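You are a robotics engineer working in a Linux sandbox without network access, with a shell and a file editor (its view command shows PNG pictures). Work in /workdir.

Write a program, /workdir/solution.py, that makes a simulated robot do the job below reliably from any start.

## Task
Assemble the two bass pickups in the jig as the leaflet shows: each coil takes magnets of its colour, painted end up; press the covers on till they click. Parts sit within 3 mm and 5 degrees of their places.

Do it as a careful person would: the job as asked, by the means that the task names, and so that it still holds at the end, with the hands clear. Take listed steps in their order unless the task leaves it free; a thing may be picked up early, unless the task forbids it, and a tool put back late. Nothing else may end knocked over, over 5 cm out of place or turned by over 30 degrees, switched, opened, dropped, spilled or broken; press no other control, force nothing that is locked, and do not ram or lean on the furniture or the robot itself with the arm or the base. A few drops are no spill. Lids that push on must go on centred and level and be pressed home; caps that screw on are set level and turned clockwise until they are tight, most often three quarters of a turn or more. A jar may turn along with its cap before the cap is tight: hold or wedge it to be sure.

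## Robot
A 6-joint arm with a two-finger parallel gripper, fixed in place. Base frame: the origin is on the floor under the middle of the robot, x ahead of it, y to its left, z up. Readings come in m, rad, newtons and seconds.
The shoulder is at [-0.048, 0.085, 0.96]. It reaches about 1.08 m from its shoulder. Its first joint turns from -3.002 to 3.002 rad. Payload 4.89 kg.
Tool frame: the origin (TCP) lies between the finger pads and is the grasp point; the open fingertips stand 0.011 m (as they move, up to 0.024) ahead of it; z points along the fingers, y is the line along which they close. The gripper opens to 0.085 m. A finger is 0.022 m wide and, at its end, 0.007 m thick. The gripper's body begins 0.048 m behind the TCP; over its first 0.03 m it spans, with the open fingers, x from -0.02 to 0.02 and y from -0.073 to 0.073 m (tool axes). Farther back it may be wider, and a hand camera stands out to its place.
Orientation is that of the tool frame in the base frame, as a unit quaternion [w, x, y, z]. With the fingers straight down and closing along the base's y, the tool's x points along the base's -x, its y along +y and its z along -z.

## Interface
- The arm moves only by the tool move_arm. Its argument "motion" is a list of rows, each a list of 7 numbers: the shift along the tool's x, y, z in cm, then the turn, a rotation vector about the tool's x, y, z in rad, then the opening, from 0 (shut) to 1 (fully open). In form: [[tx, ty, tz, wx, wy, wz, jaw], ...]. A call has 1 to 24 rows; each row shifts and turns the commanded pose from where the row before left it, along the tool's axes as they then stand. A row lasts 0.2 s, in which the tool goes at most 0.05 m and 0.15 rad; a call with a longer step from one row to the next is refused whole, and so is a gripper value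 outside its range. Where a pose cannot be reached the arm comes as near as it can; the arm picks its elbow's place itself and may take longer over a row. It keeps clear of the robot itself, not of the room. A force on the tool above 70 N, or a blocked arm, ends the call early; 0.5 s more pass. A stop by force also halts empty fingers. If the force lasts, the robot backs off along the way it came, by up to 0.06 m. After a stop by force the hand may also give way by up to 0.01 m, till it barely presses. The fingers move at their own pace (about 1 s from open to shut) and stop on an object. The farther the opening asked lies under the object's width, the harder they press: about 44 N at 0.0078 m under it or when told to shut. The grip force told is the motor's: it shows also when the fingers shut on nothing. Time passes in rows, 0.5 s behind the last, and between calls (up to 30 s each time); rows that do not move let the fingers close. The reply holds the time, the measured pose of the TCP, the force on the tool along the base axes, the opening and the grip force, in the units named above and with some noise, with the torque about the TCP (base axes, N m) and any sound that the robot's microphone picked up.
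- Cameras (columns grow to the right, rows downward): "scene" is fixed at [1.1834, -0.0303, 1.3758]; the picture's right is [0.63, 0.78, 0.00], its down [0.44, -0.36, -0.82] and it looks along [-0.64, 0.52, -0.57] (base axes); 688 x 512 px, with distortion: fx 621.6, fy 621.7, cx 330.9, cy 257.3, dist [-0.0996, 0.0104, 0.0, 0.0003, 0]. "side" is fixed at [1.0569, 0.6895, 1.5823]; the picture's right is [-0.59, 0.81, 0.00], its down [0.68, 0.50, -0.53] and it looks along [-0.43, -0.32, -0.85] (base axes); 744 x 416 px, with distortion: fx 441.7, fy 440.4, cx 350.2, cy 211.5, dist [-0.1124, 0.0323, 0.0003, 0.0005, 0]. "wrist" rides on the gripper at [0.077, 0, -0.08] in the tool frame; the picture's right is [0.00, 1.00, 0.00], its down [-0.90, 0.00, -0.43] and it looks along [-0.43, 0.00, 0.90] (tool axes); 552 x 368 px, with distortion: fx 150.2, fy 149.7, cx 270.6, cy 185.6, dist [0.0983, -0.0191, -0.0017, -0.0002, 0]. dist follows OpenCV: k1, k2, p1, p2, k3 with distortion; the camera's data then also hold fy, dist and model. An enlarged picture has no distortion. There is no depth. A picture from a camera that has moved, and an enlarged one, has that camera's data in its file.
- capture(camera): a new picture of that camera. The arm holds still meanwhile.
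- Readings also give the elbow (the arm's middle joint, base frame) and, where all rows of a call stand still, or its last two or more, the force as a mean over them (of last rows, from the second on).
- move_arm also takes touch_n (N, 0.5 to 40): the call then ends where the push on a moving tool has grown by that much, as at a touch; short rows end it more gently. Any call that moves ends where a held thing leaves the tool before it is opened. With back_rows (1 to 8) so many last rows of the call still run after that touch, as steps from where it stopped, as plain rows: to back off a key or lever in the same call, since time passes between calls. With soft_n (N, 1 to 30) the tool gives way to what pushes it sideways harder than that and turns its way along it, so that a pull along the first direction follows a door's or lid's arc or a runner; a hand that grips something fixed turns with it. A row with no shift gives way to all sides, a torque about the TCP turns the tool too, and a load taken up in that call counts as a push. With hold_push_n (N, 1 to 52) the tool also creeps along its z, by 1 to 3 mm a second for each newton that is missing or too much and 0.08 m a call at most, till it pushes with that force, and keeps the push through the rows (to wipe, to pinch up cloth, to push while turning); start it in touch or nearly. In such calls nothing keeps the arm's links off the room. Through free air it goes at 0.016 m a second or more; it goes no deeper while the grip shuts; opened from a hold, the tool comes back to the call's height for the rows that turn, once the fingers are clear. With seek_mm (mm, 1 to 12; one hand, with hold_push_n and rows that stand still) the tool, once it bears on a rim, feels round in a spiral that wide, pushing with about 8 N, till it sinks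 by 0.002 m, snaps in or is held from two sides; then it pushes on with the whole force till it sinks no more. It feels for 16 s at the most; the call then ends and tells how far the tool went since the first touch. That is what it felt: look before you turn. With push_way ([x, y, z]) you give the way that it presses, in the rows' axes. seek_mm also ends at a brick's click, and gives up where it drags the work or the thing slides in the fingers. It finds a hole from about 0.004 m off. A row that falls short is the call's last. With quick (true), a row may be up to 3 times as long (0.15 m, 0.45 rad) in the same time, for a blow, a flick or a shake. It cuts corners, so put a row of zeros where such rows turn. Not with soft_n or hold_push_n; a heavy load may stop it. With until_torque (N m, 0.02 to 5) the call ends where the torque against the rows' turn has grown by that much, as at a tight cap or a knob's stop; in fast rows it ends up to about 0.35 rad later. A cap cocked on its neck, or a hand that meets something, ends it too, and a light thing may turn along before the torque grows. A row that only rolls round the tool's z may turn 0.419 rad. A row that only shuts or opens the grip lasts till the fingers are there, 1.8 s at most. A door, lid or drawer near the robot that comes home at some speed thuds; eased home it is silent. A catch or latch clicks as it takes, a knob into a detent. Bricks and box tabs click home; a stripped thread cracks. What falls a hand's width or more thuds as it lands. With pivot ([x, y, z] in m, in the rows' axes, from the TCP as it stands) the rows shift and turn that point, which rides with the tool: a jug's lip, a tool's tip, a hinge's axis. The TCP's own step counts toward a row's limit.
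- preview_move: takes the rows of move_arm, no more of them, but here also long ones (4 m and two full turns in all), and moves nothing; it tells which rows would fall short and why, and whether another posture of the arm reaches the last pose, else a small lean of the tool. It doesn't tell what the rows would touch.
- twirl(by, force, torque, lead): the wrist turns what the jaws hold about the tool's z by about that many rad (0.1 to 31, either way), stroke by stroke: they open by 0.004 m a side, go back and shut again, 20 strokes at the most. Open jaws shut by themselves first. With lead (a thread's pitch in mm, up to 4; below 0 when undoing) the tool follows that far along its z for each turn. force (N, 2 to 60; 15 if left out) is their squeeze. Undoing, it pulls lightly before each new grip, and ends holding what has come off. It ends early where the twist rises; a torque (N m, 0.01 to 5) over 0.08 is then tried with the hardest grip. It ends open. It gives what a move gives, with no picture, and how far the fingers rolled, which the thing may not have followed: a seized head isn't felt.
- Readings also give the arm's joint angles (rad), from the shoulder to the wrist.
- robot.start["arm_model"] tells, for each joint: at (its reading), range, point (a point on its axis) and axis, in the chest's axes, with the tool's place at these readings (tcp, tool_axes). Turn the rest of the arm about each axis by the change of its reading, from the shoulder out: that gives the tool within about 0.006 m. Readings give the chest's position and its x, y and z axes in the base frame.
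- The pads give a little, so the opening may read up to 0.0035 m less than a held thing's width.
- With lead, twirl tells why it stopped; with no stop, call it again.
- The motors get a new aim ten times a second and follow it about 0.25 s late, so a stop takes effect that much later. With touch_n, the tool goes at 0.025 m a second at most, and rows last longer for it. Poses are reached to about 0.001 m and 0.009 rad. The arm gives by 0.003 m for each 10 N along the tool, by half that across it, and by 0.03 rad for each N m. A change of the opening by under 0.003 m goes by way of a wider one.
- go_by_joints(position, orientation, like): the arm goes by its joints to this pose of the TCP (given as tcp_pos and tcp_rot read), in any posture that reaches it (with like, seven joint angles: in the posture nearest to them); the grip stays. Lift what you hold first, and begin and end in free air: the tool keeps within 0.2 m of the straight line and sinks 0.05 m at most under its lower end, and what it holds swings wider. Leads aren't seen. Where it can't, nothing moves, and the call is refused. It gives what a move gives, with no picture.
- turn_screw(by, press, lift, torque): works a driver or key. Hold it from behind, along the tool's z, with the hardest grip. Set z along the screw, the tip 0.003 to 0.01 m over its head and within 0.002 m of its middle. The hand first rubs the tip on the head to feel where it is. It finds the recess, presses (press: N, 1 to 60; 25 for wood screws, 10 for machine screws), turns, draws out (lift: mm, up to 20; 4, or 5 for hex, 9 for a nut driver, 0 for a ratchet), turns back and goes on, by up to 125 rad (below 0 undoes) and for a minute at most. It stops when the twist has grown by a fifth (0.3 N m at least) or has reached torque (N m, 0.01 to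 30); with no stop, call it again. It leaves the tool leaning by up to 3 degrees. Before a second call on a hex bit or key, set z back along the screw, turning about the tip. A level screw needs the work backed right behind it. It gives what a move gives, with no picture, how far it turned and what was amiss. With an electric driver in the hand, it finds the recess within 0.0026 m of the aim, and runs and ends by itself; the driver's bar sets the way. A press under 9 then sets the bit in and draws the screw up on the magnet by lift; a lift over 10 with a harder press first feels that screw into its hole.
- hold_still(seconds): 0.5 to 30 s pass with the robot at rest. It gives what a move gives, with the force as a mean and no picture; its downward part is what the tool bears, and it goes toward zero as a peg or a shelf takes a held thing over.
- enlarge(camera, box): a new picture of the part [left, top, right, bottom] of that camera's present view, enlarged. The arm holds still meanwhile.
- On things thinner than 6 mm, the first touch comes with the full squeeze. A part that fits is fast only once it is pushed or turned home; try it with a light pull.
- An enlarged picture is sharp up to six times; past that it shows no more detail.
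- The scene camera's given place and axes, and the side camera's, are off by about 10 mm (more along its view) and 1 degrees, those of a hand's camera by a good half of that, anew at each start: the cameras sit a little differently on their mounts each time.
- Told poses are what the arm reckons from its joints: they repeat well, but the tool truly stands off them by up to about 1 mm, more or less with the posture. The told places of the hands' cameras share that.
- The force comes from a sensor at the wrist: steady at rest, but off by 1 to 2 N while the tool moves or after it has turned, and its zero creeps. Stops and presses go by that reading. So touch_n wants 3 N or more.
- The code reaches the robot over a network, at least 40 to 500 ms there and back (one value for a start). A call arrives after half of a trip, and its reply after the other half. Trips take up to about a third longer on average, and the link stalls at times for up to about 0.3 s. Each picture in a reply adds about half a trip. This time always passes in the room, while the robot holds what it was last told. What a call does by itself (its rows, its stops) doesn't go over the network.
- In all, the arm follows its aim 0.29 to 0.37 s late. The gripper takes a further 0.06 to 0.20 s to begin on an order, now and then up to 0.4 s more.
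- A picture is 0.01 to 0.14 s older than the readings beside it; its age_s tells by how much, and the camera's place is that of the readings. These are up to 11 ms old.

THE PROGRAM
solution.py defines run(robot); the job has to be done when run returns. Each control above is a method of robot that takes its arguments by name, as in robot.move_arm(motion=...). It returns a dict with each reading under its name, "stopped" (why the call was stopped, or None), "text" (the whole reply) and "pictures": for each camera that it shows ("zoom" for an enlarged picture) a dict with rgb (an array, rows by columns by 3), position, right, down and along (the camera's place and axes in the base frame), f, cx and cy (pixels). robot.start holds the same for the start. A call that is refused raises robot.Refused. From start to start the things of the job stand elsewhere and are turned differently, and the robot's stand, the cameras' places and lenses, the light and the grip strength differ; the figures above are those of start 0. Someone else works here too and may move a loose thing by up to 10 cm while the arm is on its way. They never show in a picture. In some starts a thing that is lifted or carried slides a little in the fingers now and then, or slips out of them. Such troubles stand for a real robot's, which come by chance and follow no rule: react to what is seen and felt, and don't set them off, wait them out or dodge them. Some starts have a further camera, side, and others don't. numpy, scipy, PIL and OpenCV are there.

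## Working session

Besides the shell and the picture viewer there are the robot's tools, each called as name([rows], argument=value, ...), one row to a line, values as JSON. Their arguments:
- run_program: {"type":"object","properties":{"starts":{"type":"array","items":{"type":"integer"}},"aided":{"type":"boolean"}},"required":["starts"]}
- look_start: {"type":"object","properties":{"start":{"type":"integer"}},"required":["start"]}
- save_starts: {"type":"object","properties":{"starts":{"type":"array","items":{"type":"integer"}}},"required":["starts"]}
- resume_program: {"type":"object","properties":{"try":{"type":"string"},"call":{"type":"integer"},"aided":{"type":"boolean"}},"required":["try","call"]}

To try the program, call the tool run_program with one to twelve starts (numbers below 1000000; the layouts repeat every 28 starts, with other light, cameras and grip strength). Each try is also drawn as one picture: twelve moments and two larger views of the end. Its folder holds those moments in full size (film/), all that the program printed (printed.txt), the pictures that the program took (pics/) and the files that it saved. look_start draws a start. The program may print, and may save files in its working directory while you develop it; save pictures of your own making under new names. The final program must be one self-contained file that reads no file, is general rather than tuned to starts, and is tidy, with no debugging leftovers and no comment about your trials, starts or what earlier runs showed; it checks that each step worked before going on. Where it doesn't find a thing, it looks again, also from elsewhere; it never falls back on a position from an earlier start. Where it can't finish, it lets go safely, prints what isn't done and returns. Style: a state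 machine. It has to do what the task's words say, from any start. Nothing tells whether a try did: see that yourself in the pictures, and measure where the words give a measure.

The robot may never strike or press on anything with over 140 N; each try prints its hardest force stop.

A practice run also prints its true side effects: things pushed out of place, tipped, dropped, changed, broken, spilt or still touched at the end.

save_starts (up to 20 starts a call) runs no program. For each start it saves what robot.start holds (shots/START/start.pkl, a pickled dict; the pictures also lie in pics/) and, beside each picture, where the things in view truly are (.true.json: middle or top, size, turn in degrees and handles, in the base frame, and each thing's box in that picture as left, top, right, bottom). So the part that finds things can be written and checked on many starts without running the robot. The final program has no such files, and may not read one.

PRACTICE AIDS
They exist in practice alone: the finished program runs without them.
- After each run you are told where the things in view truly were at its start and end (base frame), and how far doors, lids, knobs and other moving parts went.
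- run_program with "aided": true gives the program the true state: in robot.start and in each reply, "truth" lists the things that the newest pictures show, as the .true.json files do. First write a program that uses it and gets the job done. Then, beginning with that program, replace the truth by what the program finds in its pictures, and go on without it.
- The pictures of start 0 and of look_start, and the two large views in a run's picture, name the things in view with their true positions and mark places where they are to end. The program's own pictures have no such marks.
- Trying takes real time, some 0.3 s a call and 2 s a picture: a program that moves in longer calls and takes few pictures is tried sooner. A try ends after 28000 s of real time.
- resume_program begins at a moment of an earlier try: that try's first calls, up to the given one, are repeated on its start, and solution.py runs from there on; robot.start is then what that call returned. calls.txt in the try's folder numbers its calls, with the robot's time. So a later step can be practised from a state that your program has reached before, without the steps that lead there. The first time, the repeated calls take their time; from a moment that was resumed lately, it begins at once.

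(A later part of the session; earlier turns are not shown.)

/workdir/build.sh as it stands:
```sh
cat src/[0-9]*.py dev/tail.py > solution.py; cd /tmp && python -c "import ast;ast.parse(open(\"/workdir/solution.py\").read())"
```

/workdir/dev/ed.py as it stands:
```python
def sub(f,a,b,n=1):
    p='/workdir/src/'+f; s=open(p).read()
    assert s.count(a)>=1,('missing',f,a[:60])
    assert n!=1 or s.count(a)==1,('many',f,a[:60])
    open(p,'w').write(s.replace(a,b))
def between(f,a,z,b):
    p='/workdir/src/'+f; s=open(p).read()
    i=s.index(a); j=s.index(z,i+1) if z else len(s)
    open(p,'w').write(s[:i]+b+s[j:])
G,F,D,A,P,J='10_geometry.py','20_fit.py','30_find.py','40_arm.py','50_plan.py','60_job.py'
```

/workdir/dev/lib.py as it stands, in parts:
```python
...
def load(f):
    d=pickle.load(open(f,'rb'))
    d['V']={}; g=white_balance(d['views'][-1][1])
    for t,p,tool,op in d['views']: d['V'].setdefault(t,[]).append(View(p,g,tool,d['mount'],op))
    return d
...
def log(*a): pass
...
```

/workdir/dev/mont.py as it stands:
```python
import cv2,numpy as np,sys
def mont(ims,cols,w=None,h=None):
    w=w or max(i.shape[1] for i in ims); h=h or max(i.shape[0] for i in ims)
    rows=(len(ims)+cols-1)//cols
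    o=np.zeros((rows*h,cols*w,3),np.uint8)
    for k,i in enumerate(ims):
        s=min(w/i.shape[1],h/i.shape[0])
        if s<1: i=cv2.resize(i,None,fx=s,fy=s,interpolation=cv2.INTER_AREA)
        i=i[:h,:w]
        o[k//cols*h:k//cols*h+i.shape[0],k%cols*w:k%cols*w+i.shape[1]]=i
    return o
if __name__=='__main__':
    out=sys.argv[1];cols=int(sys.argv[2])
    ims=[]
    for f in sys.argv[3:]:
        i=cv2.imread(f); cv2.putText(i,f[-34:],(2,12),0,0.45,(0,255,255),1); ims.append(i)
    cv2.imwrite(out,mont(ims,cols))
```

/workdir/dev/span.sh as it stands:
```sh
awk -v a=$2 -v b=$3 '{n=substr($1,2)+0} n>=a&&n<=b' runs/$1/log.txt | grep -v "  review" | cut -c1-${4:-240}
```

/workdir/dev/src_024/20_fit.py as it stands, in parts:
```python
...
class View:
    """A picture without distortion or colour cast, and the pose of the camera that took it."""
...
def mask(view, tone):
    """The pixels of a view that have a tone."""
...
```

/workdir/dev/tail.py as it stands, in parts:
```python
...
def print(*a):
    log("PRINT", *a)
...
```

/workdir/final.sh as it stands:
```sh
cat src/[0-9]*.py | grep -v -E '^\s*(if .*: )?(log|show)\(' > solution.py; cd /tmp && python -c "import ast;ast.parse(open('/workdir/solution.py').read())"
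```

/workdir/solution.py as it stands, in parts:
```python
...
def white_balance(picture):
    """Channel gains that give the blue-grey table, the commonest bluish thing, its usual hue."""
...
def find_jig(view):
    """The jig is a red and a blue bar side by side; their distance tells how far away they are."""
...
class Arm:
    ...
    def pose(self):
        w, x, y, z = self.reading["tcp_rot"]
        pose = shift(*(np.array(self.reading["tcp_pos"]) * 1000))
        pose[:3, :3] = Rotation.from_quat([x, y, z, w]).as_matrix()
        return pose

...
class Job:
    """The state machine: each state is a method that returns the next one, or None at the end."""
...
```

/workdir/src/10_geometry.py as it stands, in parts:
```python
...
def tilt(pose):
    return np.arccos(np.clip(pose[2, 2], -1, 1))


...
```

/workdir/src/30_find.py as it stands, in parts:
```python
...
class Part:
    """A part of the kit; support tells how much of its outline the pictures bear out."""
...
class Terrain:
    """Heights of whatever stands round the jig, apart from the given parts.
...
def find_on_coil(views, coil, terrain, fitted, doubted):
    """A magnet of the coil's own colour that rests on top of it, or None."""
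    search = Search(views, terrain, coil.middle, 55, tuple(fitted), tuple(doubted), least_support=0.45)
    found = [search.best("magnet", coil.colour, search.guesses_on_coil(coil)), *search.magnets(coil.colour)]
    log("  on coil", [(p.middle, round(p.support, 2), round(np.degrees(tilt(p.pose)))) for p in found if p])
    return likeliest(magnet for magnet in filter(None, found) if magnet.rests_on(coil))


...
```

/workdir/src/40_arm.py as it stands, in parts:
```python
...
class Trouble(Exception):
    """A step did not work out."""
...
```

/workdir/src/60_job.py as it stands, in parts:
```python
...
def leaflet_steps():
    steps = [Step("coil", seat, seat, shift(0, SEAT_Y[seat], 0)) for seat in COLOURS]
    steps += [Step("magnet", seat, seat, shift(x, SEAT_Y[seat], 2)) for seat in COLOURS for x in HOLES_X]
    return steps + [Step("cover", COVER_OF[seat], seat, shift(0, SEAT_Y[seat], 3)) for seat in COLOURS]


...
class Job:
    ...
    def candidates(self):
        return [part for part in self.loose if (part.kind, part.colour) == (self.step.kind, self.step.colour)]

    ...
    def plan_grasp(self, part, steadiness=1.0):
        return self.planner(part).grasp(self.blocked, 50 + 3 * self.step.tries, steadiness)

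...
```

```bash
cd /workdir && cat > /tmp/t2.py <<'E'
exec(open('/workdir/dev/lib.py').read())
import re
run=sys.argv[1]
d=pickle.load(open(f'runs/{run}/data.pkl','rb')); jig=d['jig']; st=leaflet_steps()
n=0
for l in open(f'runs/{run}/log.txt'):
    if ' pressed' in l: n+=1
    if 'on coil' in l:
        call=int(re.match(r'\[(\d+)',l)[1])
        A=[View(p,d['gains'],tool,d['mount'],op) for t,p,tool,op,h in [v for v in d['views'] if v[0]<=call][-9:]]
        fitted=[Part(s.kind,s.colour,jig@s.place) for s in st[:n]]; coil=fitted[n>=6]; T=Terrain(A[-9:-3],jig,fitted)
        p=find_on_coil(A[-3:],coil,T,fitted,[]); mask.cache_clear()
        print(n,call,p and (p.middle,round(p.support,2),round(np.degrees(tilt(p.pose)))),l.strip()[:70],flush=True)
E
timeout 250 python /tmp/t2.py 026_start19; timeout 250 python /tmp/t2.py 026_start26
```

```text
2 118 (array([495.62, 445.59, 785.21]), np.float64(0.77), 0) [118]   on coil []
2 177 (array([480.09, 434.36, 780.05]), np.float64(0.84), 91) [177]   on coil [(array([480.09, 434.36, 780.05]), 0.84, 91), (array([
2 204 None [204]   on coil []
3 260 (array([500.35, 437.12, 780.2 ]), np.float64(0.63), 88) [260]   on coil [(array([500.35, 437.12, 780.2 ]), 0.63, 88)]
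3 288 None [288]   on coil []
4 339 (array([522.52, 436.53, 780.24]), np.float64(0.55), 53) [339]   on coil [(array([522.53, 436.54, 780.28]), 0.55, 53)]
4 366 (array([542.23, 437.77, 779.85]), np.float64(0.68), 88) [366]   on coil [(array([542.23, 437.77, 779.85]), 0.68, 88)]
4 395 None [395]   on coil []
5 455 None [455]   on coil []
5 487 (array([553.59, 446.22, 784.91]), np.float64(0.9), 0) [487]   on coil [(array([553.59, 446.23, 784.91]), 0.9, 0)]
6 535 (array([482.85, 366.53, 780.03]), np.float64(0.63), 72) [535]   on coil [(array([482.85, 366.54, 780.03]), 0.62, 72)]
6 562 None [562]   on coil []
7 613 (array([510.7 , 368.56, 780.13]), np.float64(0.74), 66) [613]   on coil [(array([510.7 , 368.56, 780.13]), 0.74, 66), (array([
7 640 None [640]   on coil []
8 696 (array([535.03, 364.21, 780.22]), np.float64(0.57), 91) [696]   on coil [(array([535.03, 364.22, 780.22]), 0.57, 91)]
8 724 None [724]   on coil []
9 775 (array([546.43, 374.86, 785.26]), np.float64(0.71), 0) [775]   on coil []
2 112 (array([486.16, 487.03, 779.35]), np.float64(0.68), 77) [112]   on coil [(array([486.16, 487.03, 779.35]), 0.68, 77)]
2 139 None [139]   on coil []
3 196 (array([501.16, 489.12, 779.42]), np.float64(0.59), 65) [196]   on coil [(array([501.25, 489.16, 779.44]), 0.59, 66), (array([
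3 224 None [224]   on coil []
4 281 (array([522.33, 483.11, 779.73]), np.float64(0.86), 90) [281]   on coil [(array([522.33, 483.11, 779.73]), 0.86, 90)]
4 308 None [308]   on coil []
5 363 (array([553.36, 492.84, 784.73]), np.float64(0.88), 0) [363]   on coil [(array([553.36, 492.84, 784.73]), 0.88, 0)]
6 415 (array([482.27, 414.81, 779.45]), np.float64(0.76), 89) [415]   on coil [(array([482.27, 414.81, 779.45]), 0.76, 89)]
6 442 None [442]   on coil []
7 493 (array([501.9 , 412.98, 779.73]), np.float64(0.7), 89) [493]   on coil [(array([501.9 , 412.98, 779.73]), 0.7, 89)]
7 521 None [521]   on coil []
8 579 (array([520.67, 413.29, 779.69]), np.float64(0.8), 90) [579]   on coil [(array([520.67, 413.3 , 779.69]), 0.8, 90)]
8 606 None [606]   on coil []
8 643 None [643]   on coil []
9 704 None [704]   on coil []
9 744 None [744]   on coil []
9 790 None [790]   on coil []
9 830 None [830]   on coil []
```

```bash
cd /workdir && python - <<'E'
exec(open('dev/ed.py').read())
between(J,'        options = [(self.plan_grasp(part), part)','        log("choose"','''        plans = {part: self.plan_grasp(part) for part in self.candidates()}
        costs = {part: plan.cost + 100 * (tilt(part.pose) - part.support) for part, plan in plans.items() if plan}
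        if not costs:
            raise Trouble(f"no {self.step.colour} {self.step.kind} is within reach")
        self.part = min(costs, key=costs.get)
        self.plan = plans[self.part]
''')
E
sh final.sh; python dev/lint.py; cat dev/tail.py
```

```text
foreign attrs ['CELL', 'RADIUS', 'Refused', '__name__', 'as_matrix', 'as_rotvec', 'capture', 'enlarge', 'fun', 'inv', 'move_arm', 'norm', 'solve', 'x']


# ---- development only
import pickle as _pk, traceback as _tb
np.set_printoptions(precision=2, suppress=True, linewidth=250, legacy='1.25')
_views = []; _job = [None]; _n = [0]; _out = open('log.txt', 'w'); _calls = [0]
def log(*a):
    _out.write(f"[{_calls[0]}] " + " ".join(f"{x:.2f}" if isinstance(x, float) else str(x) for x in a) + "\n"); _out.flush()
_print = print
def print(*a):
    log("PRINT", *a)
def show(view, found):
    im = np.ascontiguousarray(np.clip(255 * (np.clip(view.rgb, 0, 255)[..., ::-1] / 255) ** .7, 0, 255).astype(np.uint8))
    im[cv2.Canny(view.hidden * 255, 1, 1) > 0] = (255, 0, 255)
    for m in found.marks:
        if m.view is view:
            for p, e in zip(m.pixels, m.misses(found.pose)):
                cv2.circle(im, tuple(int(v) for v in p.round()), 1, (0, 255, 0) if abs(e) < 1 else (0, 255, 255), -1)
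    _n[0] += 1; cv2.imwrite(f"dbg_{_calls[0]:03d}_{_n[0]}.jpg", im)
_pic = Arm.picture
def _picture(self, points):
    v = _pic(self, points)
    _views.append((_calls[0], dict(rgb=np.clip(v.rgb / self.gains + .5, 0, 255).astype(np.uint8), f=v.f, cx=v.centre[0] + .5, cy=v.centre[1] + .5, position=[0, 0, 0], right=[1, 0, 0], down=[0, 1, 0], along=[0, 0, 1]), v.tool, v.opening, None if _job[0].held is None else _job[0].held.copy()))
    return v
Arm.picture = _picture
class _Spy:
    def __init__(s, r): s._r = r
    def __getattr__(s, k):
        f = getattr(s._r, k)
        if k in ('start', 'Refused'): return f
        def g(**kw):
            _calls[0] += 1
            r = f(**kw)
            extra = {a: b for a, b in r.items() if a not in ('text', 'clock', 'tcp_pos', 'tcp_rot', 'force', 'wrist_torque', 'gripper_width', 'grip_force', 'joint angles', 'elbow', 'chest position', 'chest axes', 'truth', 'pictures', 'mean force') and not a.startswith('joints allow') and b and 'as much as was asked' not in str(b)}
            if extra: log("   >>", extra)
            return r
        return g
def run(robot):
    job = _job[0] = Job(_Spy(robot))
    try: job.run()
    except Exception: print(_tb.format_exc())
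    _pk.dump(dict(jig=job.jig, mount=job.arm.mount, gains=job.arm.gains, views=_views), open('data.pkl', 'wb'))
```

```bash
cd /workdir && cat > dev/giveup.py <<'E'
_loc = Job.locate_jig
def locate_jig(self):
    if self.step.tries < 4:
        try:
            _loc(self); print("found", self.step.tries, self.jig[:3, 3])
        except Trouble as t: print("not", t)
        for cam in self.robot.start["pictures"]:
            p = self.robot.capture(camera=cam)["pictures"][cam]; f = find_jig(View(p, white_balance(p)))
            print("   ", cam, f and f.pose[:3, 3])
        raise Trouble("harness")
    return _loc(self)
Job.locate_jig = locate_jig
def insert(self): return self.finish
Job.insert = insert
E
sh build.sh; cat dev/giveup.py >> solution.py
```

```text
(no output)
```

run_program(starts=[3,12], aided=true)

```text
start 3: the program ran to its end; ended at 182 s after 90 calls; force stops 0; side effects: none; picture: runs/027_start3/film.png
truly, at the start (base frame, m): red pickup coil middle [0.399, 0.274, 0.748], turned 89.0 degrees; red pole magnet middle [0.445, 0.228, 0.75], turned -146.0 degrees; red pole magnet middle [0.65, 0.243, 0.75], turned -129.0 degrees; red pole magnet middle [0.764, 0.505, 0.75], turned -46.0 degrees; red pole magnet middle [0.772, 0.392, 0.75], turned -113.0 degrees; blue pickup coil middle [0.37, 0.481, 0.748], turned -82.0 degrees; blue pole magnet middle [0.595, 0.561, 0.75], turned 162.0 degrees; blue pole magnet middle [0.588, 0.23, 0.75], turned 28.0 degrees; blue pole magnet middle [0.653, 0.316, 0.75], turned 83.0 degrees; blue pole magnet middle [0.745, 0.565, 0.75], turned -75.0 degrees; black pickup cover middle [0.437, 0.435, 0.748], turned -74.0 degrees; cream pickup cover middle [0.556, 0.311, 0.748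], turned -141.0 degrees; leaflet middle [0.595, 0.727, 0.873], turned 10.0 degrees
truly, at the end (base frame, m): red pickup coil middle [0.399, 0.274, 0.748], turned 89.0 degrees; red pole magnet middle [0.445, 0.228, 0.75], turned -146.0 degrees; red pole magnet middle [0.65, 0.243, 0.75], turned -129.0 degrees; red pole magnet middle [0.764, 0.505, 0.75], turned -46.0 degrees; red pole magnet middle [0.772, 0.392, 0.75], turned -113.0 degrees; blue pickup coil middle [0.565, 0.491, 0.768], turned 0.0 degrees; blue pole magnet middle [0.595, 0.561, 0.75], turned 162.0 degrees; blue pole magnet middle [0.588, 0.23, 0.75], turned 28.0 degrees; blue pole magnet middle [0.653, 0.316, 0.75], turned 83.0 degrees; blue pole magnet middle [0.745, 0.565, 0.75], turned -75.0 degrees; black pickup cover middle [0.437, 0.435, 0.748], turned -74.0 degrees; cream pickup cover middle [0.556, 0.311, 0.748], turned -141.0 degrees; magnet rack middle [0.71, 0.455, 0.744], turned 0.0 degrees; leaflet middle [0.595, 0.727, 0.873], turned 10.0 degrees; spare gear wheel middle [0.755, 0.285, 0.744], turned 180.0 degrees; scrap tray middle [0.86, 0.485, 0.754], turned 0.0 degrees

start 12: the program ran to its end; ended at 119 s after 70 calls; force stops 0; side effects: none; picture: runs/027_start12/film.png
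truly, at the start (base frame, m): red pickup coil middle [0.411, 0.531, 0.748], turned -97.0 degrees; red pole magnet middle [0.734, 0.396, 0.75], turned -174.0 degrees; red pole magnet middle [0.352, 0.567, 0.75], turned 21.0 degrees; red pole magnet middle [0.45, 0.611, 0.75], turned -19.0 degrees; red pole magnet middle [0.467, 0.52, 0.75], turned 42.0 degrees; blue pickup coil middle [0.508, 0.408, 0.748], turned -164.0 degrees; blue pole magnet middle [0.635, 0.389, 0.75], turned 170.0 degrees; blue pole magnet middle [0.659, 0.354, 0.75], turned -119.0 degrees; blue pole magnet middle [0.657, 0.458, 0.75], turned -78.0 degrees; blue pole magnet middle [0.679, 0.396, 0.75], turned -80.0 degrees; black pickup cover middle [0.401, 0.294, 0.748], turned 175.0 degrees; cream pickup cover middle [0.528, 0.316, 0.748], turned 91.0 degrees; spare gear wheel middle [0.755, 0.335, 0.744], turned 180.0 degrees; thumb nut middle [0.879, 0.343, 0.818], turned 180.0 degrees; stripped gear wheel middle [0.879, 0.343, 0.805], turned 180.0 degrees; magnet rack middle [0.71, 0.505, 0.744], turned 0.0 degrees
truly, at the end (base frame, m): red pickup coil middle [0.411, 0.531, 0.748], turned -97.0 degrees; red pole magnet middle [0.734, 0.396, 0.75], turned -174.0 degrees; red pole magnet middle [0.352, 0.567, 0.75], turned 21.0 degrees; red pole magnet middle [0.45, 0.611, 0.75], turned -19.0 degrees; red pole magnet middle [0.467, 0.52, 0.75], turned 42.0 degrees; blue pickup coil middle [0.565, 0.541, 0.768], turned -180.0 degrees; blue pole magnet middle [0.635, 0.389, 0.75], turned 170.0 degrees; blue pole magnet middle [0.659, 0.354, 0.75], turned -119.0 degrees; blue pole magnet middle [0.657, 0.458, 0.75], turned -78.0 degrees; blue pole magnet middle [0.679, 0.396, 0.75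], turned -80.0 degrees; black pickup cover middle [0.401, 0.294, 0.748], turned 175.0 degrees; cream pickup cover middle [0.528, 0.316, 0.748], turned 91.0 degrees; magnet rack middle [0.71, 0.505, 0.744], turned 0.0 degrees; leaflet middle [0.6, 0.787, 0.873], turned 7.0 degrees; spare gear wheel middle [0.755, 0.335, 0.744], turned 180.0 degrees; scrap tray middle [0.86, 0.535, 0.754], turned 0.0 degrees
```

```bash
cd /workdir && cut -c1-160 runs/027_*/log.txt
```

```text
[1] PRINT found 0 [563.65 486.24 760.68]
[2] PRINT     scene [563.74 486.2  760.78]
[3] PRINT     wrist [563.16 518.55 760.17]
[4] PRINT     side [563.81 500.82 762.19]
[4] PRINT locate_jig: harness
[6] PRINT found 1 [563.61 486.25 760.65]
[7] PRINT     scene [563.73 486.2  760.78]
[8] PRINT     wrist [560.69 520.15 761.27]
[9] PRINT     side [563.79 500.84 762.2 ]
[9] PRINT locate_jig: harness
[11] PRINT found 2 [563.73 486.2  760.77]
[12] PRINT     scene [563.6  486.25 760.63]
[13] PRINT     wrist [561.53 507.28 754.62]
[14] PRINT     side None
[14] PRINT locate_jig: harness
[16] PRINT found 3 [563.73 486.2  760.82]
[17] PRINT     scene [563.67 486.22 760.72]
[18] PRINT     wrist [561.27 520.19 747.51]
[19] PRINT     side [563.53 500.82 762.43]
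[19] PRINT locate_jig: harness
[46] cal 12 [564.41 505.25 759.02] -1.04 0.28 [ 75.48  -8.16 -74.11]
[58] survey 6 blue coil [508 408 748] 0.95 1; red coil [410 532 747] 0.94 0; black cover [400 294 747] 0.99 0; cream cover [527 316 748] 0.91 0; blue magnet [65
[58] choose blue coil [508.07 408.47 747.72] cost 1.28 yaw 0.29 lean [0.42 1.22] upright False 32.00
[62]   again [('upright', 0.98)]
[62]   shows 1.00
[62]   shows 0.94
[62] examine [-0.09  0.41 -0.94] foot -0.32 tilt 0.02 0.98
[65] grasp 21.30 25.70 [0.1 0.3 0.2] held [-0.15  0.   29.27]
[67]  inhand [-0.14  0.09  0.  ] [-0.32 -0.02 -0.25] 0.99 21.30
[70] PRINT Not fitted: blue coil, red coil, blue magnet, blue magnet, blue magnet, blue magnet, red magnet, red magnet, red magnet, red magnet, cream cover, bla
[1] PRINT found 0 [559.53 456.48 754.49]
[2] PRINT     scene [559.62 456.45 754.64]
[3] PRINT     wrist [562.52 451.54 761.88]
[4] PRINT     side [553.51 445.3  774.13]
[4] PRINT locate_jig: harness
[6] PRINT found 1 [559.8  456.35 754.98]
[7] PRINT     scene [559.7  456.4  754.78]
[8] PRINT     wrist [562.29 451.94 764.57]
[9] PRINT     side None
[9] PRINT locate_jig: harness
[11] PRINT found 2 [559.67 456.4  754.84]
[12] PRINT     scene [559.56 456.49 754.48]
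[13] PRINT     wrist [570.03 451.12 756.07]
[14] PRINT     side [553.51 445.39 774.02]
[14] PRINT locate_jig: harness
[16] PRINT found 3 [559.77 456.36 754.91]
[17] PRINT     scene [559.41 456.57 754.21]
[18] PRINT     wrist [566.96 452.88 756.77]
[19] PRINT     side [553.29 444.96 774.62]
[19] PRINT locate_jig: harness
[46] cal 12 [564.64 454.76 759.06] -0.45 0.18 [ 70.14   5.97 -76.43]
[58] survey 6 blue coil [369 481 747] 1.00 0; red coil [399 274 747] 1.00 0; black cover [436 435 747] 0.99 1; cream cover [556 311 748] 1.00 1; blue magnet [59
[58] choose blue coil [369.49 481.07 747.21] cost 0.13 yaw 1.70 lean [ 0.02 -0.14] upright False 32.00
[62]   again []
[62] PRINT examine: the blue coil is not where it was
[66]   review blue coil [ 2.7   2.02 -0.13] 0.18
[66]   review red coil [ 2.04  0.97 -0.18] 0.21
[78] survey 6 blue coil [365 411 747] 1.00 0; red coil [399 274 747] 1.00 0; black cover [436 435 747] 0.99 0; cream cover [556 311 747] 0.99 0; blue magnet [59
[78] choose blue coil [364.81 410.75 746.73] cost 0.18 yaw 1.75 lean [-0.12  0.36] upright False 32.00
[82]   again [('upright', 0.99)]
[82]   shows 1.00
[82]   shows 0.97
[82] examine [ 0.28 -0.23  0.44] foot 0.08 tilt 0.01 0.99
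[85] grasp 20.70 26.70 [ 0.8 -0.2  0.4] held [ 0.38  0.   28.88]
[87]  inhand [ 0.06 -0.08 -0.1 ] [ 0.09 -0.17  0.17] 0.82 20.70
[90] PRINT Not fitted: blue coil, red coil, blue magnet, blue magnet, blue magnet, blue magnet, red magnet, red magnet, red magnet, red magnet, cream cover, bla
```

```bash
cd /workdir && sh build.sh; df -h . | tail -1; cat dev/rep.sh
```

```text
/dev/vda        252G  6.9G   75G   9% /
for d in runs/$1_start*; do echo "== $d"; grep -E "PRINT|on coil|SLIDE|heard|SEEK|REVIEW|set down|early|Error|File|choose.*(lying|inverted)" $d/log.txt | grep -v "{'heard': 'snap'}" | cut -c1-${2:-170} | awk '{k=$0; sub(/^\[[0-9]+\] /,"",k); if(k!=p) print; p=k}' | head -${3:-40}; done
```

run_program(starts=[68,72,74,77,83,81,56,57,58,59])

```text
start 68: the program ran to its end; ended at 523 s after 300 calls; force stops 0; side effects: none; picture: runs/028_start68/film.png
truly, at the start (base frame, m): red pickup coil middle [0.41, 0.531, 0.748], turned -97.0 degrees; red pole magnet middle [0.734, 0.397, 0.75], turned -174.0 degrees; red pole magnet middle [0.352, 0.567, 0.75], turned 21.0 degrees; red pole magnet middle [0.45, 0.612, 0.75], turned -19.0 degrees; red pole magnet middle [0.467, 0.52, 0.75], turned 42.0 degrees; blue pickup coil middle [0.508, 0.408, 0.748], turned -164.0 degrees; blue pole magnet middle [0.635, 0.389, 0.75], turned 170.0 degrees; blue pole magnet middle [0.659, 0.354, 0.75], turned -119.0 degrees; blue pole magnet middle [0.657, 0.458, 0.75], turned -78.0 degrees; blue pole magnet middle [0.679, 0.396, 0.75], turned -80.0 degrees; black pickup cover middle [0.401, 0.294, 0.748], turned 175.0 degrees; cream pickup cover middle [0.528, 0.316, 0.748], turned 91.0 degrees; spare gear wheel middle [0.755, 0.335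, 0.744], turned -180.0 degrees
truly, at the end (base frame, m): red pickup coil middle [0.565, 0.469, 0.768], turned 180.0 degrees; red pole magnet middle [0.574, 0.469, 0.772], turned -80.0 degrees; red pole magnet middle [0.536, 0.469, 0.772], turned 109.0 degrees; red pole magnet middle [0.593, 0.469, 0.772], turned -101.0 degrees; red pole magnet middle [0.555, 0.469, 0.772], turned 126.0 degrees; blue pickup coil middle [0.565, 0.541, 0.768], turned -180.0 degrees; blue pole magnet middle [0.594, 0.541, 0.772], turned 79.0 degrees; blue pole magnet middle [0.537, 0.541, 0.772], turned -169.0 degrees; blue pole magnet middle [0.574, 0.541, 0.772], turned -69.0 degrees; blue pole magnet middle [0.556, 0.541, 0.772], turned -169.0 degrees; black pickup cover middle [0.565, 0.469, 0.771], turned 180.0 degrees; cream pickup cover middle [0.565, 0.541, 0.771], turned -180.0 degrees; leaflet middle [0.6, 0.788, 0.873], turned 7.0 degrees; magnet rack middle [0.71, 0.505, 0.744], turned 0.0 degrees; scrap tray middle [0.86, 0.535, 0.754], turned 0.0 degrees; spare gear wheel middle [0.755, 0.335, 0.744], turned -180.0 degrees

start 72: the program ran to its end; ended at 589 s after 309 calls; force stops 0; side effects: none; picture: runs/028_start72/film.png
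truly, at the start (base frame, m): red pickup coil middle [0.541, 0.527, 0.748], turned -83.0 degrees; red pole magnet middle [0.747, 0.404, 0.75], turned 149.0 degrees; red pole magnet middle [0.852, 0.427, 0.752], turned 35.0 degrees; red pole magnet middle [0.661, 0.356, 0.75], turned -114.0 degrees; red pole magnet middle [0.628, 0.551, 0.75], turned -19.0 degrees; blue pickup coil middle [0.48, 0.446, 0.748], turned 96.0 degrees; blue pole magnet middle [0.774, 0.255, 0.75], turned -172.0 degrees; blue pole magnet middle [0.706, 0.355, 0.75], turned -16.0 degrees; blue pole magnet middle [0.795, 0.361, 0.75], turned -60.0 degrees; blue pole magnet middle [0.712, 0.554, 0.75], turned -9.0 degrees; black pickup cover middle [0.59, 0.329, 0.748], turned -148.0 degrees; cream pickup cover middle [0.703, 0.29, 0.748], turned -152.0 degrees
truly, at the end (base frame, m): red pickup coil middle [0.665, 0.419, 0.768], turned 0.0 degrees; red pole magnet middle [0.694, 0.419, 0.772], turned 169.0 degrees; red pole magnet middle [0.675, 0.419, 0.772], turned 46.0 degrees; red pole magnet middle [0.655, 0.419, 0.772], turned -168.0 degrees; red pole magnet middle [0.637, 0.419, 0.772], turned -103.0 degrees; blue pickup coil middle [0.665, 0.491, 0.768], turned -180.0 degrees; blue pole magnet middle [0.694, 0.491, 0.772], turned -92.0 degrees; blue pole magnet middle [0.637, 0.491, 0.772], turned 79.0 degrees; blue pole magnet middle [0.656, 0.491, 0.772], turned 34.0 degrees; blue pole magnet middle [0.674, 0.491, 0.772], turned -100.0 degrees; black pickup cover middle [0.665, 0.419, 0.771], turned 180.0 degrees; cream pickup cover middle [0.665, 0.491, 0.771], turned 180.0 degrees; leaflet middle [0.728, 0.731, 0.873], turned -10.0 degrees; magnet rack middle [0.823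, 0.487, 0.744], turned 6.0 degrees; scrap tray middle [0.96, 0.485, 0.754], turned 0.0 degrees; spare gear wheel middle [0.855, 0.285, 0.744], turned 180.0 degrees

start 74: the program ran to its end; ended at 630 s after 326 calls; force stops 0; side effects: none; picture: runs/028_start74/film.png
truly, at the start (base frame, m): red pickup coil middle [0.694, 0.357, 0.748], turned -5.0 degrees; red pole magnet middle [0.694, 0.312, 0.75], turned 175.0 degrees; red pole magnet middle [0.61, 0.391, 0.75], turned 65.0 degrees; red pole magnet middle [0.749, 0.65, 0.75], turned 28.0 degrees; red pole magnet middle [0.561, 0.411, 0.75], turned -70.0 degrees; blue pickup coil middle [0.467, 0.619, 0.748], turned -25.0 degrees; blue pole magnet middle [0.51, 0.48, 0.75], turned 3.0 degrees; blue pole magnet middle [0.562, 0.642, 0.75], turned -127.0 degrees; blue pole magnet middle [0.622, 0.652, 0.75], turned 149.0 degrees; blue pole magnet middle [0.87, 0.637, 0.75], turned 35.0 degrees; black pickup cover middle [0.466, 0.45, 0.748], turned 79.0 degrees; cream pickup cover middle [0.527, 0.301, 0.748], turned -133.0 degrees
truly, at the end (base frame, m): red pickup coil middle [0.615, 0.469, 0.768], turned 0.0 degrees; red pole magnet middle [0.624, 0.469, 0.772], turned -101.0 degrees; red pole magnet middle [0.586, 0.469, 0.772], turned 151.0 degrees; red pole magnet middle [0.643, 0.469, 0.772], turned -56.0 degrees; red pole magnet middle [0.606, 0.469, 0.772], turned 14.0 degrees; blue pickup coil middle [0.615, 0.541, 0.768], turned 0.0 degrees; blue pole magnet middle [0.587, 0.541, 0.772], turned 34.0 degrees; blue pole magnet middle [0.606, 0.541, 0.772], turned -32.0 degrees; blue pole magnet middle [0.644, 0.541, 0.772], turned -127.0 degrees; blue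 pole magnet middle [0.625, 0.541, 0.772], turned -13.0 degrees; black pickup cover middle [0.615, 0.469, 0.771], turned 0.0 degrees; cream pickup cover middle [0.615, 0.541, 0.771], turned -180.0 degrees; leaflet middle [0.626, 0.783, 0.873], turned -1.0 degrees; magnet rack middle [0.76, 0.505, 0.744], turned 0.0 degrees; scrap tray middle [0.91, 0.535, 0.754], turned 0.0 degrees; spare gear wheel middle [0.805, 0.335, 0.744], turned 180.0 degrees

start 77: the program ran to its end; ended at 576 s after 311 calls; force stops 0; side effects: none; picture: runs/028_start77/film.png
truly, at the start (base frame, m): red pickup coil middle [0.509, 0.615, 0.748], turned 10.0 degrees; red pole magnet middle [0.466, 0.367, 0.75], turned -179.0 degrees; red pole magnet middle [0.37, 0.62, 0.75], turned 97.0 degrees; red pole magnet middle [0.547, 0.409, 0.75], turned 172.0 degrees; red pole magnet middle [0.711, 0.419, 0.75], turned -27.0 degrees; blue pickup coil middle [0.354, 0.404, 0.748], turned -144.0 degrees; blue pole magnet middle [0.598, 0.631, 0.75], turned -11.0 degrees; blue pole magnet middle [0.668, 0.484, 0.752], turned -90.0 degrees; blue pole magnet middle [0.515, 0.39, 0.75], turned -81.0 degrees; blue pole magnet middle [0.683, 0.611, 0.75], turned 57.0 degrees; black pickup cover middle [0.389, 0.542, 0.748], turned -83.0 degrees; cream pickup cover middle [0.606, 0.335, 0.748], turned -46.0 degrees
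truly, at the end (base frame, m): red pickup coil middle [0.515, 0.469, 0.768], turned 0.0 degrees; red pole magnet middle [0.525, 0.469, 0.772], turned 109.0 degrees; red pole magnet middle [0.487, 0.469, 0.772], turned -169.0 degrees; red pole magnet middle [0.506, 0.469, 0.772], turned 77.0 degrees; red pole magnet middle [0.544, 0.469, 0.772], turned -32.0 degrees; blue pickup coil middle [0.515, 0.541, 0.768], turned 180.0 degrees; blue pole magnet middle [0.544, 0.541, 0.772], turned -92.0 degrees; blue pole magnet middle [0.486, 0.541, 0.772], turned 0.0 degrees; blue pole magnet middle [0.505, 0.541, 0.772], turned 10.0 degrees; blue pole magnet middle [0.524, 0.541, 0.772], turned -60.0 degrees; black pickup cover middle [0.515, 0.469, 0.771], turned 0.0 degrees; cream pickup cover middle [0.515, 0.541, 0.771], turned 0.0 degrees; magnet rack middle [0.647, 0.506, 0.744], turned -2.0 degrees; leaflet middle [0.63, 0.774, 0.873], turned -5.0 degrees; scrap tray middle [0.81, 0.535, 0.754], turned 0.0 degrees; spare gear wheel middle [0.705, 0.335, 0.744], turned -180.0 degrees

start 83: the program ran to its end; ended at 1094 s after 548 calls; force stops 0; side effects: none; picture: runs/028_start83/film.png
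truly, at the start (base frame, m): red pickup coil middle [0.506, 0.364, 0.748], turned 85.0 degrees; red pole magnet middle [0.681, 0.326, 0.75], turned -9.0 degrees; red pole magnet middle [0.558, 0.289, 0.75], turned -130.0 degrees; red pole magnet middle [0.662, 0.434, 0.75], turned 64.0 degrees; red pole magnet middle [0.771, 0.424, 0.75], turned 14.0 degrees; blue pickup coil middle [0.445, 0.563, 0.748], turned 107.0 degrees; blue pole magnet middle [0.629, 0.416, 0.75], turned 81.0 degrees; blue pole magnet middle [0.642, 0.367, 0.75], turned 13.0 degrees; blue pole magnet middle [0.668, 0.655, 0.745], turned 26.0 degrees; blue pole magnet middle [0.581, 0.386, 0.75], turned -89.0 degrees; black pickup cover middle [0.388, 0.427, 0.748], turned 24.0 degrees; cream pickup cover middle [0.401, 0.288, 0.748], turned 50.0 degrees; leaflet middle [0.589, 0.801, 0.873], turned -5.0 degrees
truly, at the end (base frame, m): red pickup coil middle [0.565, 0.469, 0.768], turned 0.0 degrees; red pole magnet middle [0.556, 0.469, 0.772], turned 35.0 degrees; red pole magnet middle [0.575, 0.469, 0.772], turned -34.0 degrees; red pole magnet middle [0.537, 0.469, 0.772], turned 144.0 degrees; red pole magnet middle [0.594, 0.469, 0.772], turned -146.0 degrees; blue pickup coil middle [0.565, 0.541, 0.768], turned -180.0 degrees; blue pole magnet middle [0.575, 0.541, 0.772], turned 168.0 degrees; blue pole magnet middle [0.537, 0.541, 0.772], turned -78.0 degrees; blue pole magnet middle [0.594, 0.541, 0.772], turned -125.0 degrees; blue pole magnet middle [0.556, 0.541, 0.772], turned -9.0 degrees; black pickup cover middle [0.565, 0.469, 0.771], turned 0.0 degrees; cream pickup cover middle [0.565, 0.541, 0.771], turned 0.0 degrees; magnet rack middle [0.7, 0.56, 0.744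], turned 25.0 degrees; leaflet middle [0.589, 0.804, 0.873], turned -6.0 degrees; scrap tray middle [0.86, 0.535, 0.754], turned 0.0 degrees; spare gear wheel middle [0.755, 0.335, 0.744], turned 180.0 degrees

start 81: the program ran to its end; ended at 576 s after 312 calls; force stops 0; side effects: none; picture: runs/028_start81/film.png
truly, at the start (base frame, m): red pickup coil middle [0.504, 0.477, 0.748], turned 91.0 degrees; red pole magnet middle [0.542, 0.258, 0.75], turned -179.0 degrees; red pole magnet middle [0.881, 0.602, 0.75], turned 38.0 degrees; red pole magnet middle [0.72, 0.23, 0.75], turned -53.0 degrees; red pole magnet middle [0.82, 0.56, 0.75], turned 16.0 degrees; blue pickup coil middle [0.447, 0.344, 0.748], turned -7.0 degrees; blue pole magnet middle [0.575, 0.309, 0.75], turned 119.0 degrees; blue pole magnet middle [0.624, 0.312, 0.75], turned -18.0 degrees; blue pole magnet middle [0.755, 0.588, 0.75], turned 5.0 degrees; blue pole magnet middle [0.66, 0.583, 0.75], turned -154.0 degrees; black pickup cover middle [0.428, 0.543, 0.748], turned 58.0 degrees; cream pickup cover middle [0.719, 0.322, 0.748], turned 2.0 degrees; magnet rack middle [0.76, 0.455, 0.744], turned 0.0 degrees; spare gear wheel middle [0.805, 0.285, 0.744], turned 180.0 degrees
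truly, at the end (base frame, m): red pickup coil middle [0.615, 0.419, 0.768], turned -180.0 degrees; red pole magnet middle [0.606, 0.419, 0.772], turned 146.0 degrees; red pole magnet middle [0.644, 0.419, 0.772], turned 9.0 degrees; red pole magnet middle [0.587, 0.419, 0.772], turned 35.0 degrees; red pole magnet middle [0.624, 0.419, 0.772], turned 11.0 degrees; blue pickup coil middle [0.615, 0.491, 0.768], turned 0.0 degrees; blue pole magnet middle [0.587, 0.491, 0.772], turned -146.0 degrees; blue pole magnet middle [0.606, 0.491, 0.772], turned -101.0 degrees; blue pole magnet middle [0.644, 0.491, 0.772], turned -77.0 degrees; blue pole magnet middle [0.625, 0.491, 0.772], turned -54.0 degrees; black pickup cover middle [0.615, 0.419, 0.771], turned 0.0 degrees; cream pickup cover middle [0.615, 0.491, 0.771], turned 0.0 degrees; leaflet middle [0.64, 0.731, 0.873], turned 7.0 degrees; magnet rack middle [0.76, 0.455, 0.744], turned 0.0 degrees; scrap tray middle [0.91, 0.485, 0.754], turned 0.0 degrees; spare gear wheel middle [0.805, 0.285, 0.744], turned 180.0 degrees

start 56: the program ran to its end; ended at 537 s after 309 calls; force stops 0; side effects: none; picture: runs/028_start56/film.png
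truly, at the start (base frame, m): red pickup coil middle [0.671, 0.325, 0.748], turned 157.0 degrees; red pole magnet middle [0.747, 0.618, 0.75], turned 152.0 degrees; red pole magnet middle [0.879, 0.451, 0.75], turned -27.0 degrees; red pole magnet middle [0.58, 0.339, 0.75], turned 134.0 degrees; red pole magnet middle [0.6, 0.625, 0.75], turned 160.0 degrees; blue pickup coil middle [0.519, 0.614, 0.748], turned 177.0 degrees; blue pole magnet middle [0.634, 0.427, 0.75], turned -19.0 degrees; blue pole magnet middle [0.562, 0.529, 0.75], turned 76.0 degrees; blue pole magnet middle [0.737, 0.659, 0.75], turned -38.0 degrees; blue pole magnet middle [0.757, 0.333, 0.75], turned 64.0 degrees; black pickup cover middle [0.49, 0.405, 0.748], turned -180.0 degrees; cream pickup cover middle [0.523, 0.3, 0.748], turned 6.0 degrees
truly, at the end (base frame, m): red pickup coil middle [0.665, 0.469, 0.768], turned -180.0 degrees; red pole magnet middle [0.656, 0.469, 0.772], turned -124.0 degrees; red pole magnet middle [0.694, 0.469, 0.772], turned -32.0 degrees; red pole magnet middle [0.637, 0.469, 0.772], turned -138.0 degrees; red pole magnet middle [0.675, 0.469, 0.772], turned -106.0 degrees; blue pickup coil middle [0.665, 0.541, 0.768], turned -180.0 degrees; blue pole magnet middle [0.656, 0.541, 0.772], turned 77.0 degrees; blue pole magnet middle [0.675, 0.541, 0.772], turned 170.0 degrees; blue pole magnet middle [0.694, 0.541, 0.772], turned -122.0 degrees; blue pole magnet middle [0.637, 0.541, 0.772], turned 34.0 degrees; black pickup cover middle [0.665, 0.469, 0.771], turned -180.0 degrees; cream pickup cover middle [0.665, 0.541, 0.771], turned 0.0 degrees; leaflet middle [0.672, 0.797, 0.873], turned 6.0 degrees; magnet rack middle [0.81, 0.505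, 0.744], turned 0.0 degrees; scrap tray middle [0.96, 0.535, 0.754], turned 0.0 degrees; spare gear wheel middle [0.855, 0.335, 0.744], turned 180.0 degrees

start 57: the program ran to its end; ended at 901 s after 469 calls; force stops 0; side effects: none; picture: runs/028_start57/film.png
truly, at the start (base frame, m): red pickup coil middle [0.399, 0.517, 0.748], turned -74.0 degrees; red pole magnet middle [0.646, 0.372, 0.75], turned -176.0 degrees; red pole magnet middle [0.562, 0.597, 0.75], turned 43.0 degrees; red pole magnet middle [0.603, 0.444, 0.75], turned 71.0 degrees; red pole magnet middle [0.517, 0.342, 0.75], turned -139.0 degrees; blue pickup coil middle [0.311, 0.547, 0.748], turned 81.0 degrees; blue pole magnet middle [0.512, 0.371, 0.75], turned 15.0 degrees; blue pole magnet middle [0.528, 0.425, 0.75], turned 66.0 degrees; blue pole magnet middle [0.547, 0.351, 0.75], turned -162.0 degrees; blue pole magnet middle [0.746, 0.604, 0.75], turned -15.0 degrees; black pickup cover middle [0.512, 0.285, 0.748], turned -9.0 degrees; cream pickup cover middle [0.425, 0.368, 0.748], turned -126.0 degrees
truly, at the end (base frame, m): red pickup coil middle [0.515, 0.469, 0.768], turned 0.0 degrees; red pole magnet middle [0.487, 0.469, 0.772], turned -79.0 degrees; red pole magnet middle [0.544, 0.469, 0.772], turned 128.0 degrees; red pole magnet middle [0.525, 0.469, 0.772], turned 101.0 degrees; red pole magnet middle [0.505, 0.469, 0.772], turned 168.0 degrees; blue pickup coil middle [0.515, 0.541, 0.768], turned 0.0 degrees; blue pole magnet middle [0.506, 0.541, 0.772], turned 102.0 degrees; blue pole magnet middle [0.544, 0.541, 0.772], turned -101.0 degrees; blue pole magnet middle [0.487, 0.541, 0.772], turned 146.0 degrees; blue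 pole magnet middle [0.525, 0.541, 0.772], turned 12.0 degrees; black pickup cover middle [0.515, 0.469, 0.771], turned 0.0 degrees; cream pickup cover middle [0.515, 0.541, 0.771], turned 180.0 degrees; leaflet middle [0.529, 0.767, 0.873], turned 1.0 degrees; magnet rack middle [0.66, 0.505, 0.744], turned 0.0 degrees; scrap tray middle [0.81, 0.535, 0.754], turned 0.0 degrees; spare gear wheel middle [0.705, 0.335, 0.744], turned -180.0 degrees

start 58: the program ran to its end; ended at 687 s after 310 calls; force stops 0; side effects: none; picture: runs/028_start58/film.png
truly, at the start (base frame, m): red pickup coil middle [0.393, 0.45, 0.748], turned 106.0 degrees; red pole magnet middle [0.349, 0.344, 0.75], turned 24.0 degrees; red pole magnet middle [0.711, 0.515, 0.75], turned -170.0 degrees; red pole magnet middle [0.539, 0.502, 0.75], turned 69.0 degrees; red pole magnet middle [0.61, 0.28, 0.75], turned 116.0 degrees; blue pickup coil middle [0.315, 0.432, 0.748], turned 112.0 degrees; blue pole magnet middle [0.618, 0.188, 0.75], turned -11.0 degrees; blue pole magnet middle [0.62, 0.229, 0.75], turned -26.0 degrees; blue pole magnet middle [0.566, 0.231, 0.75], turned 179.0 degrees; blue pole magnet middle [0.491, 0.522, 0.75], turned -119.0 degrees; black pickup cover middle [0.35, 0.23, 0.748], turned -145.0 degrees; cream pickup cover middle [0.483, 0.282, 0.748], turned 171.0 degrees; spare gear wheel middle [0.705, 0.235, 0.744], turned 180.0 degrees; thumb nut middle [0.829, 0.243, 0.818], turned 180.0 degrees; nylon thrust washer middle [0.829, 0.243, 0.812], turned 180.0 degrees; stripped gear wheel middle [0.829, 0.243, 0.805], turned 180.0 degrees
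truly, at the end (base frame, m): red pickup coil middle [0.515, 0.369, 0.768], turned -180.0 degrees; red pole magnet middle [0.505, 0.369, 0.772], turned 116.0 degrees; red pole magnet middle [0.543, 0.369, 0.772], turned -89.0 degrees; red pole magnet middle [0.524, 0.369, 0.772], turned 163.0 degrees; red pole magnet middle [0.486, 0.369, 0.772], turned -143.0 degrees; blue pickup coil middle [0.515, 0.441, 0.768], turned 180.0 degrees; blue pole magnet middle [0.525, 0.441, 0.772], turned 78.0 degrees; blue pole magnet middle [0.506, 0.441, 0.772], turned 11.0 degrees; blue pole magnet middle [0.487, 0.441, 0.772], turned 147.0 degrees; blue pole magnet middle [0.544, 0.441, 0.772], turned -34.0 degrees; black pickup cover middle [0.515, 0.369, 0.771], turned -180.0 degrees; cream pickup cover middle [0.515, 0.441, 0.771], turned 180.0 degrees; leaflet middle [0.552, 0.659, 0.873], turned -2.0 degrees; magnet rack middle [0.66, 0.405, 0.744], turned 0.0 degrees; scrap tray middle [0.81, 0.435, 0.754], turned 0.0 degrees; spare gear wheel middle [0.705, 0.235, 0.744], turned 180.0 degrees

start 59: the program ran to its end; ended at 556 s after 310 calls; force stops 0; side effects: none; picture: runs/028_start59/film.png
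truly, at the start (base frame, m): red pickup coil middle [0.399, 0.274, 0.748], turned 89.0 degrees; red pole magnet middle [0.445, 0.228, 0.75], turned -146.0 degrees; red pole magnet middle [0.65, 0.243, 0.75], turned -129.0 degrees; red pole magnet middle [0.764, 0.505, 0.75], turned -46.0 degrees; red pole magnet middle [0.772, 0.392, 0.75], turned -112.0 degrees; blue pickup coil middle [0.37, 0.481, 0.748], turned -82.0 degrees; blue pole magnet middle [0.595, 0.561, 0.75], turned 162.0 degrees; blue pole magnet middle [0.588, 0.23, 0.75], turned 28.0 degrees; blue pole magnet middle [0.653, 0.316, 0.75], turned 83.0 degrees; blue pole magnet middle [0.745, 0.565, 0.75], turned -75.0 degrees; black pickup cover middle [0.437, 0.435, 0.748], turned -74.0 degrees; cream pickup cover middle [0.556, 0.311, 0.748], turned -141.0 degrees; spare gear wheel middle [0.755, 0.285, 0.744], turned -180.0 degrees; magnet rack middle [0.71, 0.455, 0.744], turned 0.0 degrees
truly, at the end (base frame, m): red pickup coil middle [0.565, 0.419, 0.768], turned 0.0 degrees; red pole magnet middle [0.536, 0.419, 0.772], turned 124.0 degrees; red pole magnet middle [0.593, 0.419, 0.772], turned -56.0 degrees; red pole magnet middle [0.574, 0.419, 0.772], turned -56.0 degrees; red pole magnet middle [0.555, 0.419, 0.772], turned 157.0 degrees; blue pickup coil middle [0.565, 0.491, 0.768], turned 0.0 degrees; blue pole magnet middle [0.575, 0.491, 0.772], turned 80.0 degrees; blue pole magnet middle [0.593, 0.491, 0.772], turned 125.0 degrees; blue pole magnet middle [0.555, 0.491, 0.772], turned -11.0 degrees; blue pole magnet middle [0.536, 0.491, 0.772], turned -168.0 degrees; black pickup cover middle [0.565, 0.419, 0.771], turned 0.0 degrees; cream pickup cover middle [0.565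, 0.491, 0.771], turned -180.0 degrees; leaflet middle [0.594, 0.727, 0.873], turned 10.0 degrees; magnet rack middle [0.71, 0.455, 0.744], turned 0.0 degrees; scrap tray middle [0.86, 0.485, 0.754], turned 0.0 degrees; spare gear wheel middle [0.755, 0.285, 0.744], turned -180.0 degrees
```

```bash
cd /workdir && sh dev/rep.sh 028
```

```text
== runs/028_start56
[309] PRINT Both pickups are assembled.
== runs/028_start57
[42] PRINT examine: the blue coil is not where it was
[135] PRINT carry: stopped in row 11: the held thing left the tool; the commanded pose is now the measured one
[157]   on coil []
[205] choose blue magnet [520.88 400.15 744.31] cost 53.19 yaw 1.38 lean [1.8  0.08] lying True 20.50
[213]  touched early -0.72
[218] set down blue magnet lying [558.15 375.67 744.17] 0.17 yaw 1.31 lean [0.31 0.  ]
[238]   on coil []
[238] choose blue magnet [561.96 384.16 743.42] cost 12.77 yaw 1.54 lean [49.91  0.01] lying False 20.50
[251]  touched early -0.66
[256] set down blue magnet lying [558.15 375.67 744.17] 0.01 yaw 1.31 lean [0.12 0.  ]
[276]   on coil []
[276] choose blue magnet [557.82 385.08 744.86] cost 31.65 yaw -2.17 lean [-38.82  -0.13] lying False 20.50
[288]  touched early -1.15
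[293] set down blue magnet lying [560.61 384.85 739.42] -0.10 yaw -2.36 lean [51.92 -0.  ]
[314]   on coil []
[469] PRINT Both pickups are assembled.
== runs/028_start58
[140] SLIDE blue magnet [-1.13  0.02 -0.59 -0.02 -0.01  0.  ] 0.95
[310] PRINT Both pickups are assembled.
== runs/028_start59
[248] SLIDE red magnet [-0.13 -0.02 -1.54 -0.    0.66  0.  ] 0.98
[310] PRINT Both pickups are assembled.
== runs/028_start68
[159]  SEEK -1.41 [-0.11 -0.73  3.62] [0.8 1.9 0.9]
[300] PRINT Both pickups are assembled.
== runs/028_start72
[239]  touched early 1.82
[309] PRINT Both pickups are assembled.
== runs/028_start74
[326] PRINT Both pickups are assembled.
== runs/028_start77
[311] PRINT Both pickups are assembled.
== runs/028_start81
[312] PRINT Both pickups are assembled.
== runs/028_start83
[46] PRINT carry: stopped in row 12: the held thing left the tool; the commanded pose is now the measured one
[197] choose blue magnet [666.74 654.6  744.85] cost 184.24 yaw 1.78 lean [-23.86  -0.02] lying True 20.50
[206]  touched early 0.02
[211] set down blue magnet lying [480.04 601.74 744.71] -0.19 yaw 2.09 lean [-32.15   0.  ]
[231]   on coil []
[231] choose blue magnet [472.33 610.18 743.11] cost 34.87 yaw -1.53 lean [-38.91  -0.02] lying False 20.50
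[238] PRINT examine: stopped in row 16: the force on the tool changed by as much as was asked; the commanded pose now lies on the row's line, as far along as the tool got
[261]   on coil []
[261] choose blue magnet [474.32 610.04 743.48] cost 2.81 yaw -1.24 lean [-40.07  -0.14] lying False 20.50
[271]  touched early -0.62
[276] set down blue magnet lying [445.29 594.97 739.96] 0.40 yaw -1.57 lean [52.34 -0.  ]
[297]   on coil []
[363] PRINT carry: stopped in row 9: the held thing left the tool; the commanded pose is now the measured one
[385]   on coil []
[410] choose red magnet [781.46 428.78 744.59] cost 68.69 yaw -0.16 lean [-7.15  0.04] lying True 20.50
[424] set down red magnet lying [695.54 423.19 744.71] 0.01 yaw -1.05 lean [-0.23  0.  ]
[444]   on coil []
[444] choose red magnet [699.37 413.87 743.93] cost 22.16 yaw 2.29 lean [-38.85   0.04] lying False 20.50
[454]  touched early -0.66
[459] set down red magnet lying [700.29 399.97 739.96] 0.73 yaw 2.09 lean [52.25 -0.  ]
[479]   on coil []
[548] PRINT Both pickups are assembled.
```

```bash
cd /workdir && sh dev/span.sh 028_start83 195 280 200; ls runs/028_start83 runs/028_start83/film | grep -v dbg; sed -n '195,242p' runs/028_start83/calls.txt | cut -c1-200
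```

```text
[197] choose blue magnet [666.74 654.6  744.85] cost 184.24 yaw 1.78 lean [-23.86  -0.02] lying True 20.50
[203]   again [('lying', 0.79), ('lying', 0.82)]
[203]   shows 0.92
[203]   shows 0.90
[203] examine [ 1.83  0.69 -0.47] foot -0.55 tilt 1.55 0.82
[206]  touched early 0.02
[208] grasp 9.10 40.50 [ 0.3  0.2 -0.1] held [11.5   0.   20.03]
[211] set down blue magnet lying [480.04 601.74 744.71] -0.19 yaw 2.09 lean [-32.15   0.  ]
[225] survey 6 black cover [388 428 748] 1.00 1; cream cover [401 288 749] 1.00 1; blue magnet [472 610 743] 0.79 91; red magnet [662 434 750] 1.00 0; red magnet [558 289 750] 1.00 0; red magnet [772 
[231]   on coil []
[231] choose blue magnet [472.33 610.18 743.11] cost 34.87 yaw -1.53 lean [-38.91  -0.02] lying False 20.50
[238] PRINT examine: stopped in row 16: the force on the tool changed by as much as was asked; the commanded pose now lies on the row's line, as far along as the tool got
[255] survey 6 black cover [388 428 747] 1.00 1; cream cover [402 288 748] 0.99 1; blue magnet [474 610 743] 0.75 92; red magnet [662 434 750] 0.99 0; red magnet [559 288 750] 1.00 0; red magnet [772 
[261]   on coil []
[261] choose blue magnet [474.32 610.04 743.48] cost 2.81 yaw -1.24 lean [-40.07  -0.14] lying False 20.50
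[269]   again [('lying', 0.9), ('lying', 0.92)]
[269]   shows 1.00
[269]   shows 0.84
[269] examine [1.1  0.07 1.49] foot 0.22 tilt 1.57 0.92
[271]  touched early -0.62
[273] grasp 9.10 40.00 [ 0.2  0.2 -0.4] held [-7.01  0.   32.4 ]
[276] set down blue magnet lying [445.29 594.97 739.96] 0.40 yaw -1.57 lean [52.34 -0.  ]
runs/028_start83:
calls.txt
data.pkl
film
film.png
log.txt
pics
printed.txt
solution.py

runs/028_start83/film:
00_0s.png
01_36s.png
02_79s.png
03_119s.png
04_168s.png
05_237s.png
06_375s.png
07_533s.png
08_696s.png
09_815s.png
10_959s.png
11_1094s.png
195 344.9 s move_arm
196 348.9 s move_arm
197 349.0 s enlarge
198 355.2 s move_arm
199 359.6 s move_arm
200 359.6 s enlarge
201 365.3 s move_arm
202 369.5 s move_arm
203 369.6 s enlarge
204 373.8 s move_arm
205 375.0 s move_arm
206 377.2 s move_arm
207 378.2 s move_arm
208 380.0 s move_arm
209 381.4 s move_arm
210 385.8 s move_arm
211 388.7 s move_arm
212 390.4 s move_arm
213 392.0 s move_arm
214 395.8 s move_arm
215 395.9 s enlarge
216 398.3 s move_arm
217 398.4 s enlarge
218 400.8 s move_arm
219 400.9 s enlarge
220 403.3 s move_arm
221 403.4 s enlarge
222 406.0 s move_arm
223 406.1 s enlarge
224 408.6 s move_arm
225 408.6 s enlarge
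226 415.3 s move_arm
227 415.4 s enlarge
228 420.8 s move_arm
229 421.0 s enlarge
230 425.5 s move_arm
231 425.6 s enlarge
232 432.3 s move_arm
233 437.9 s move_arm
234 441.7 s move_arm
235 441.8 s enlarge
236 447.4 s move_arm
237 453.0 s move_arm
238 456.9 s move_arm
239 458.2 s move_arm
240 459.8 s move_arm
241 465.4 s move_arm
242 467.8 s move_arm
```

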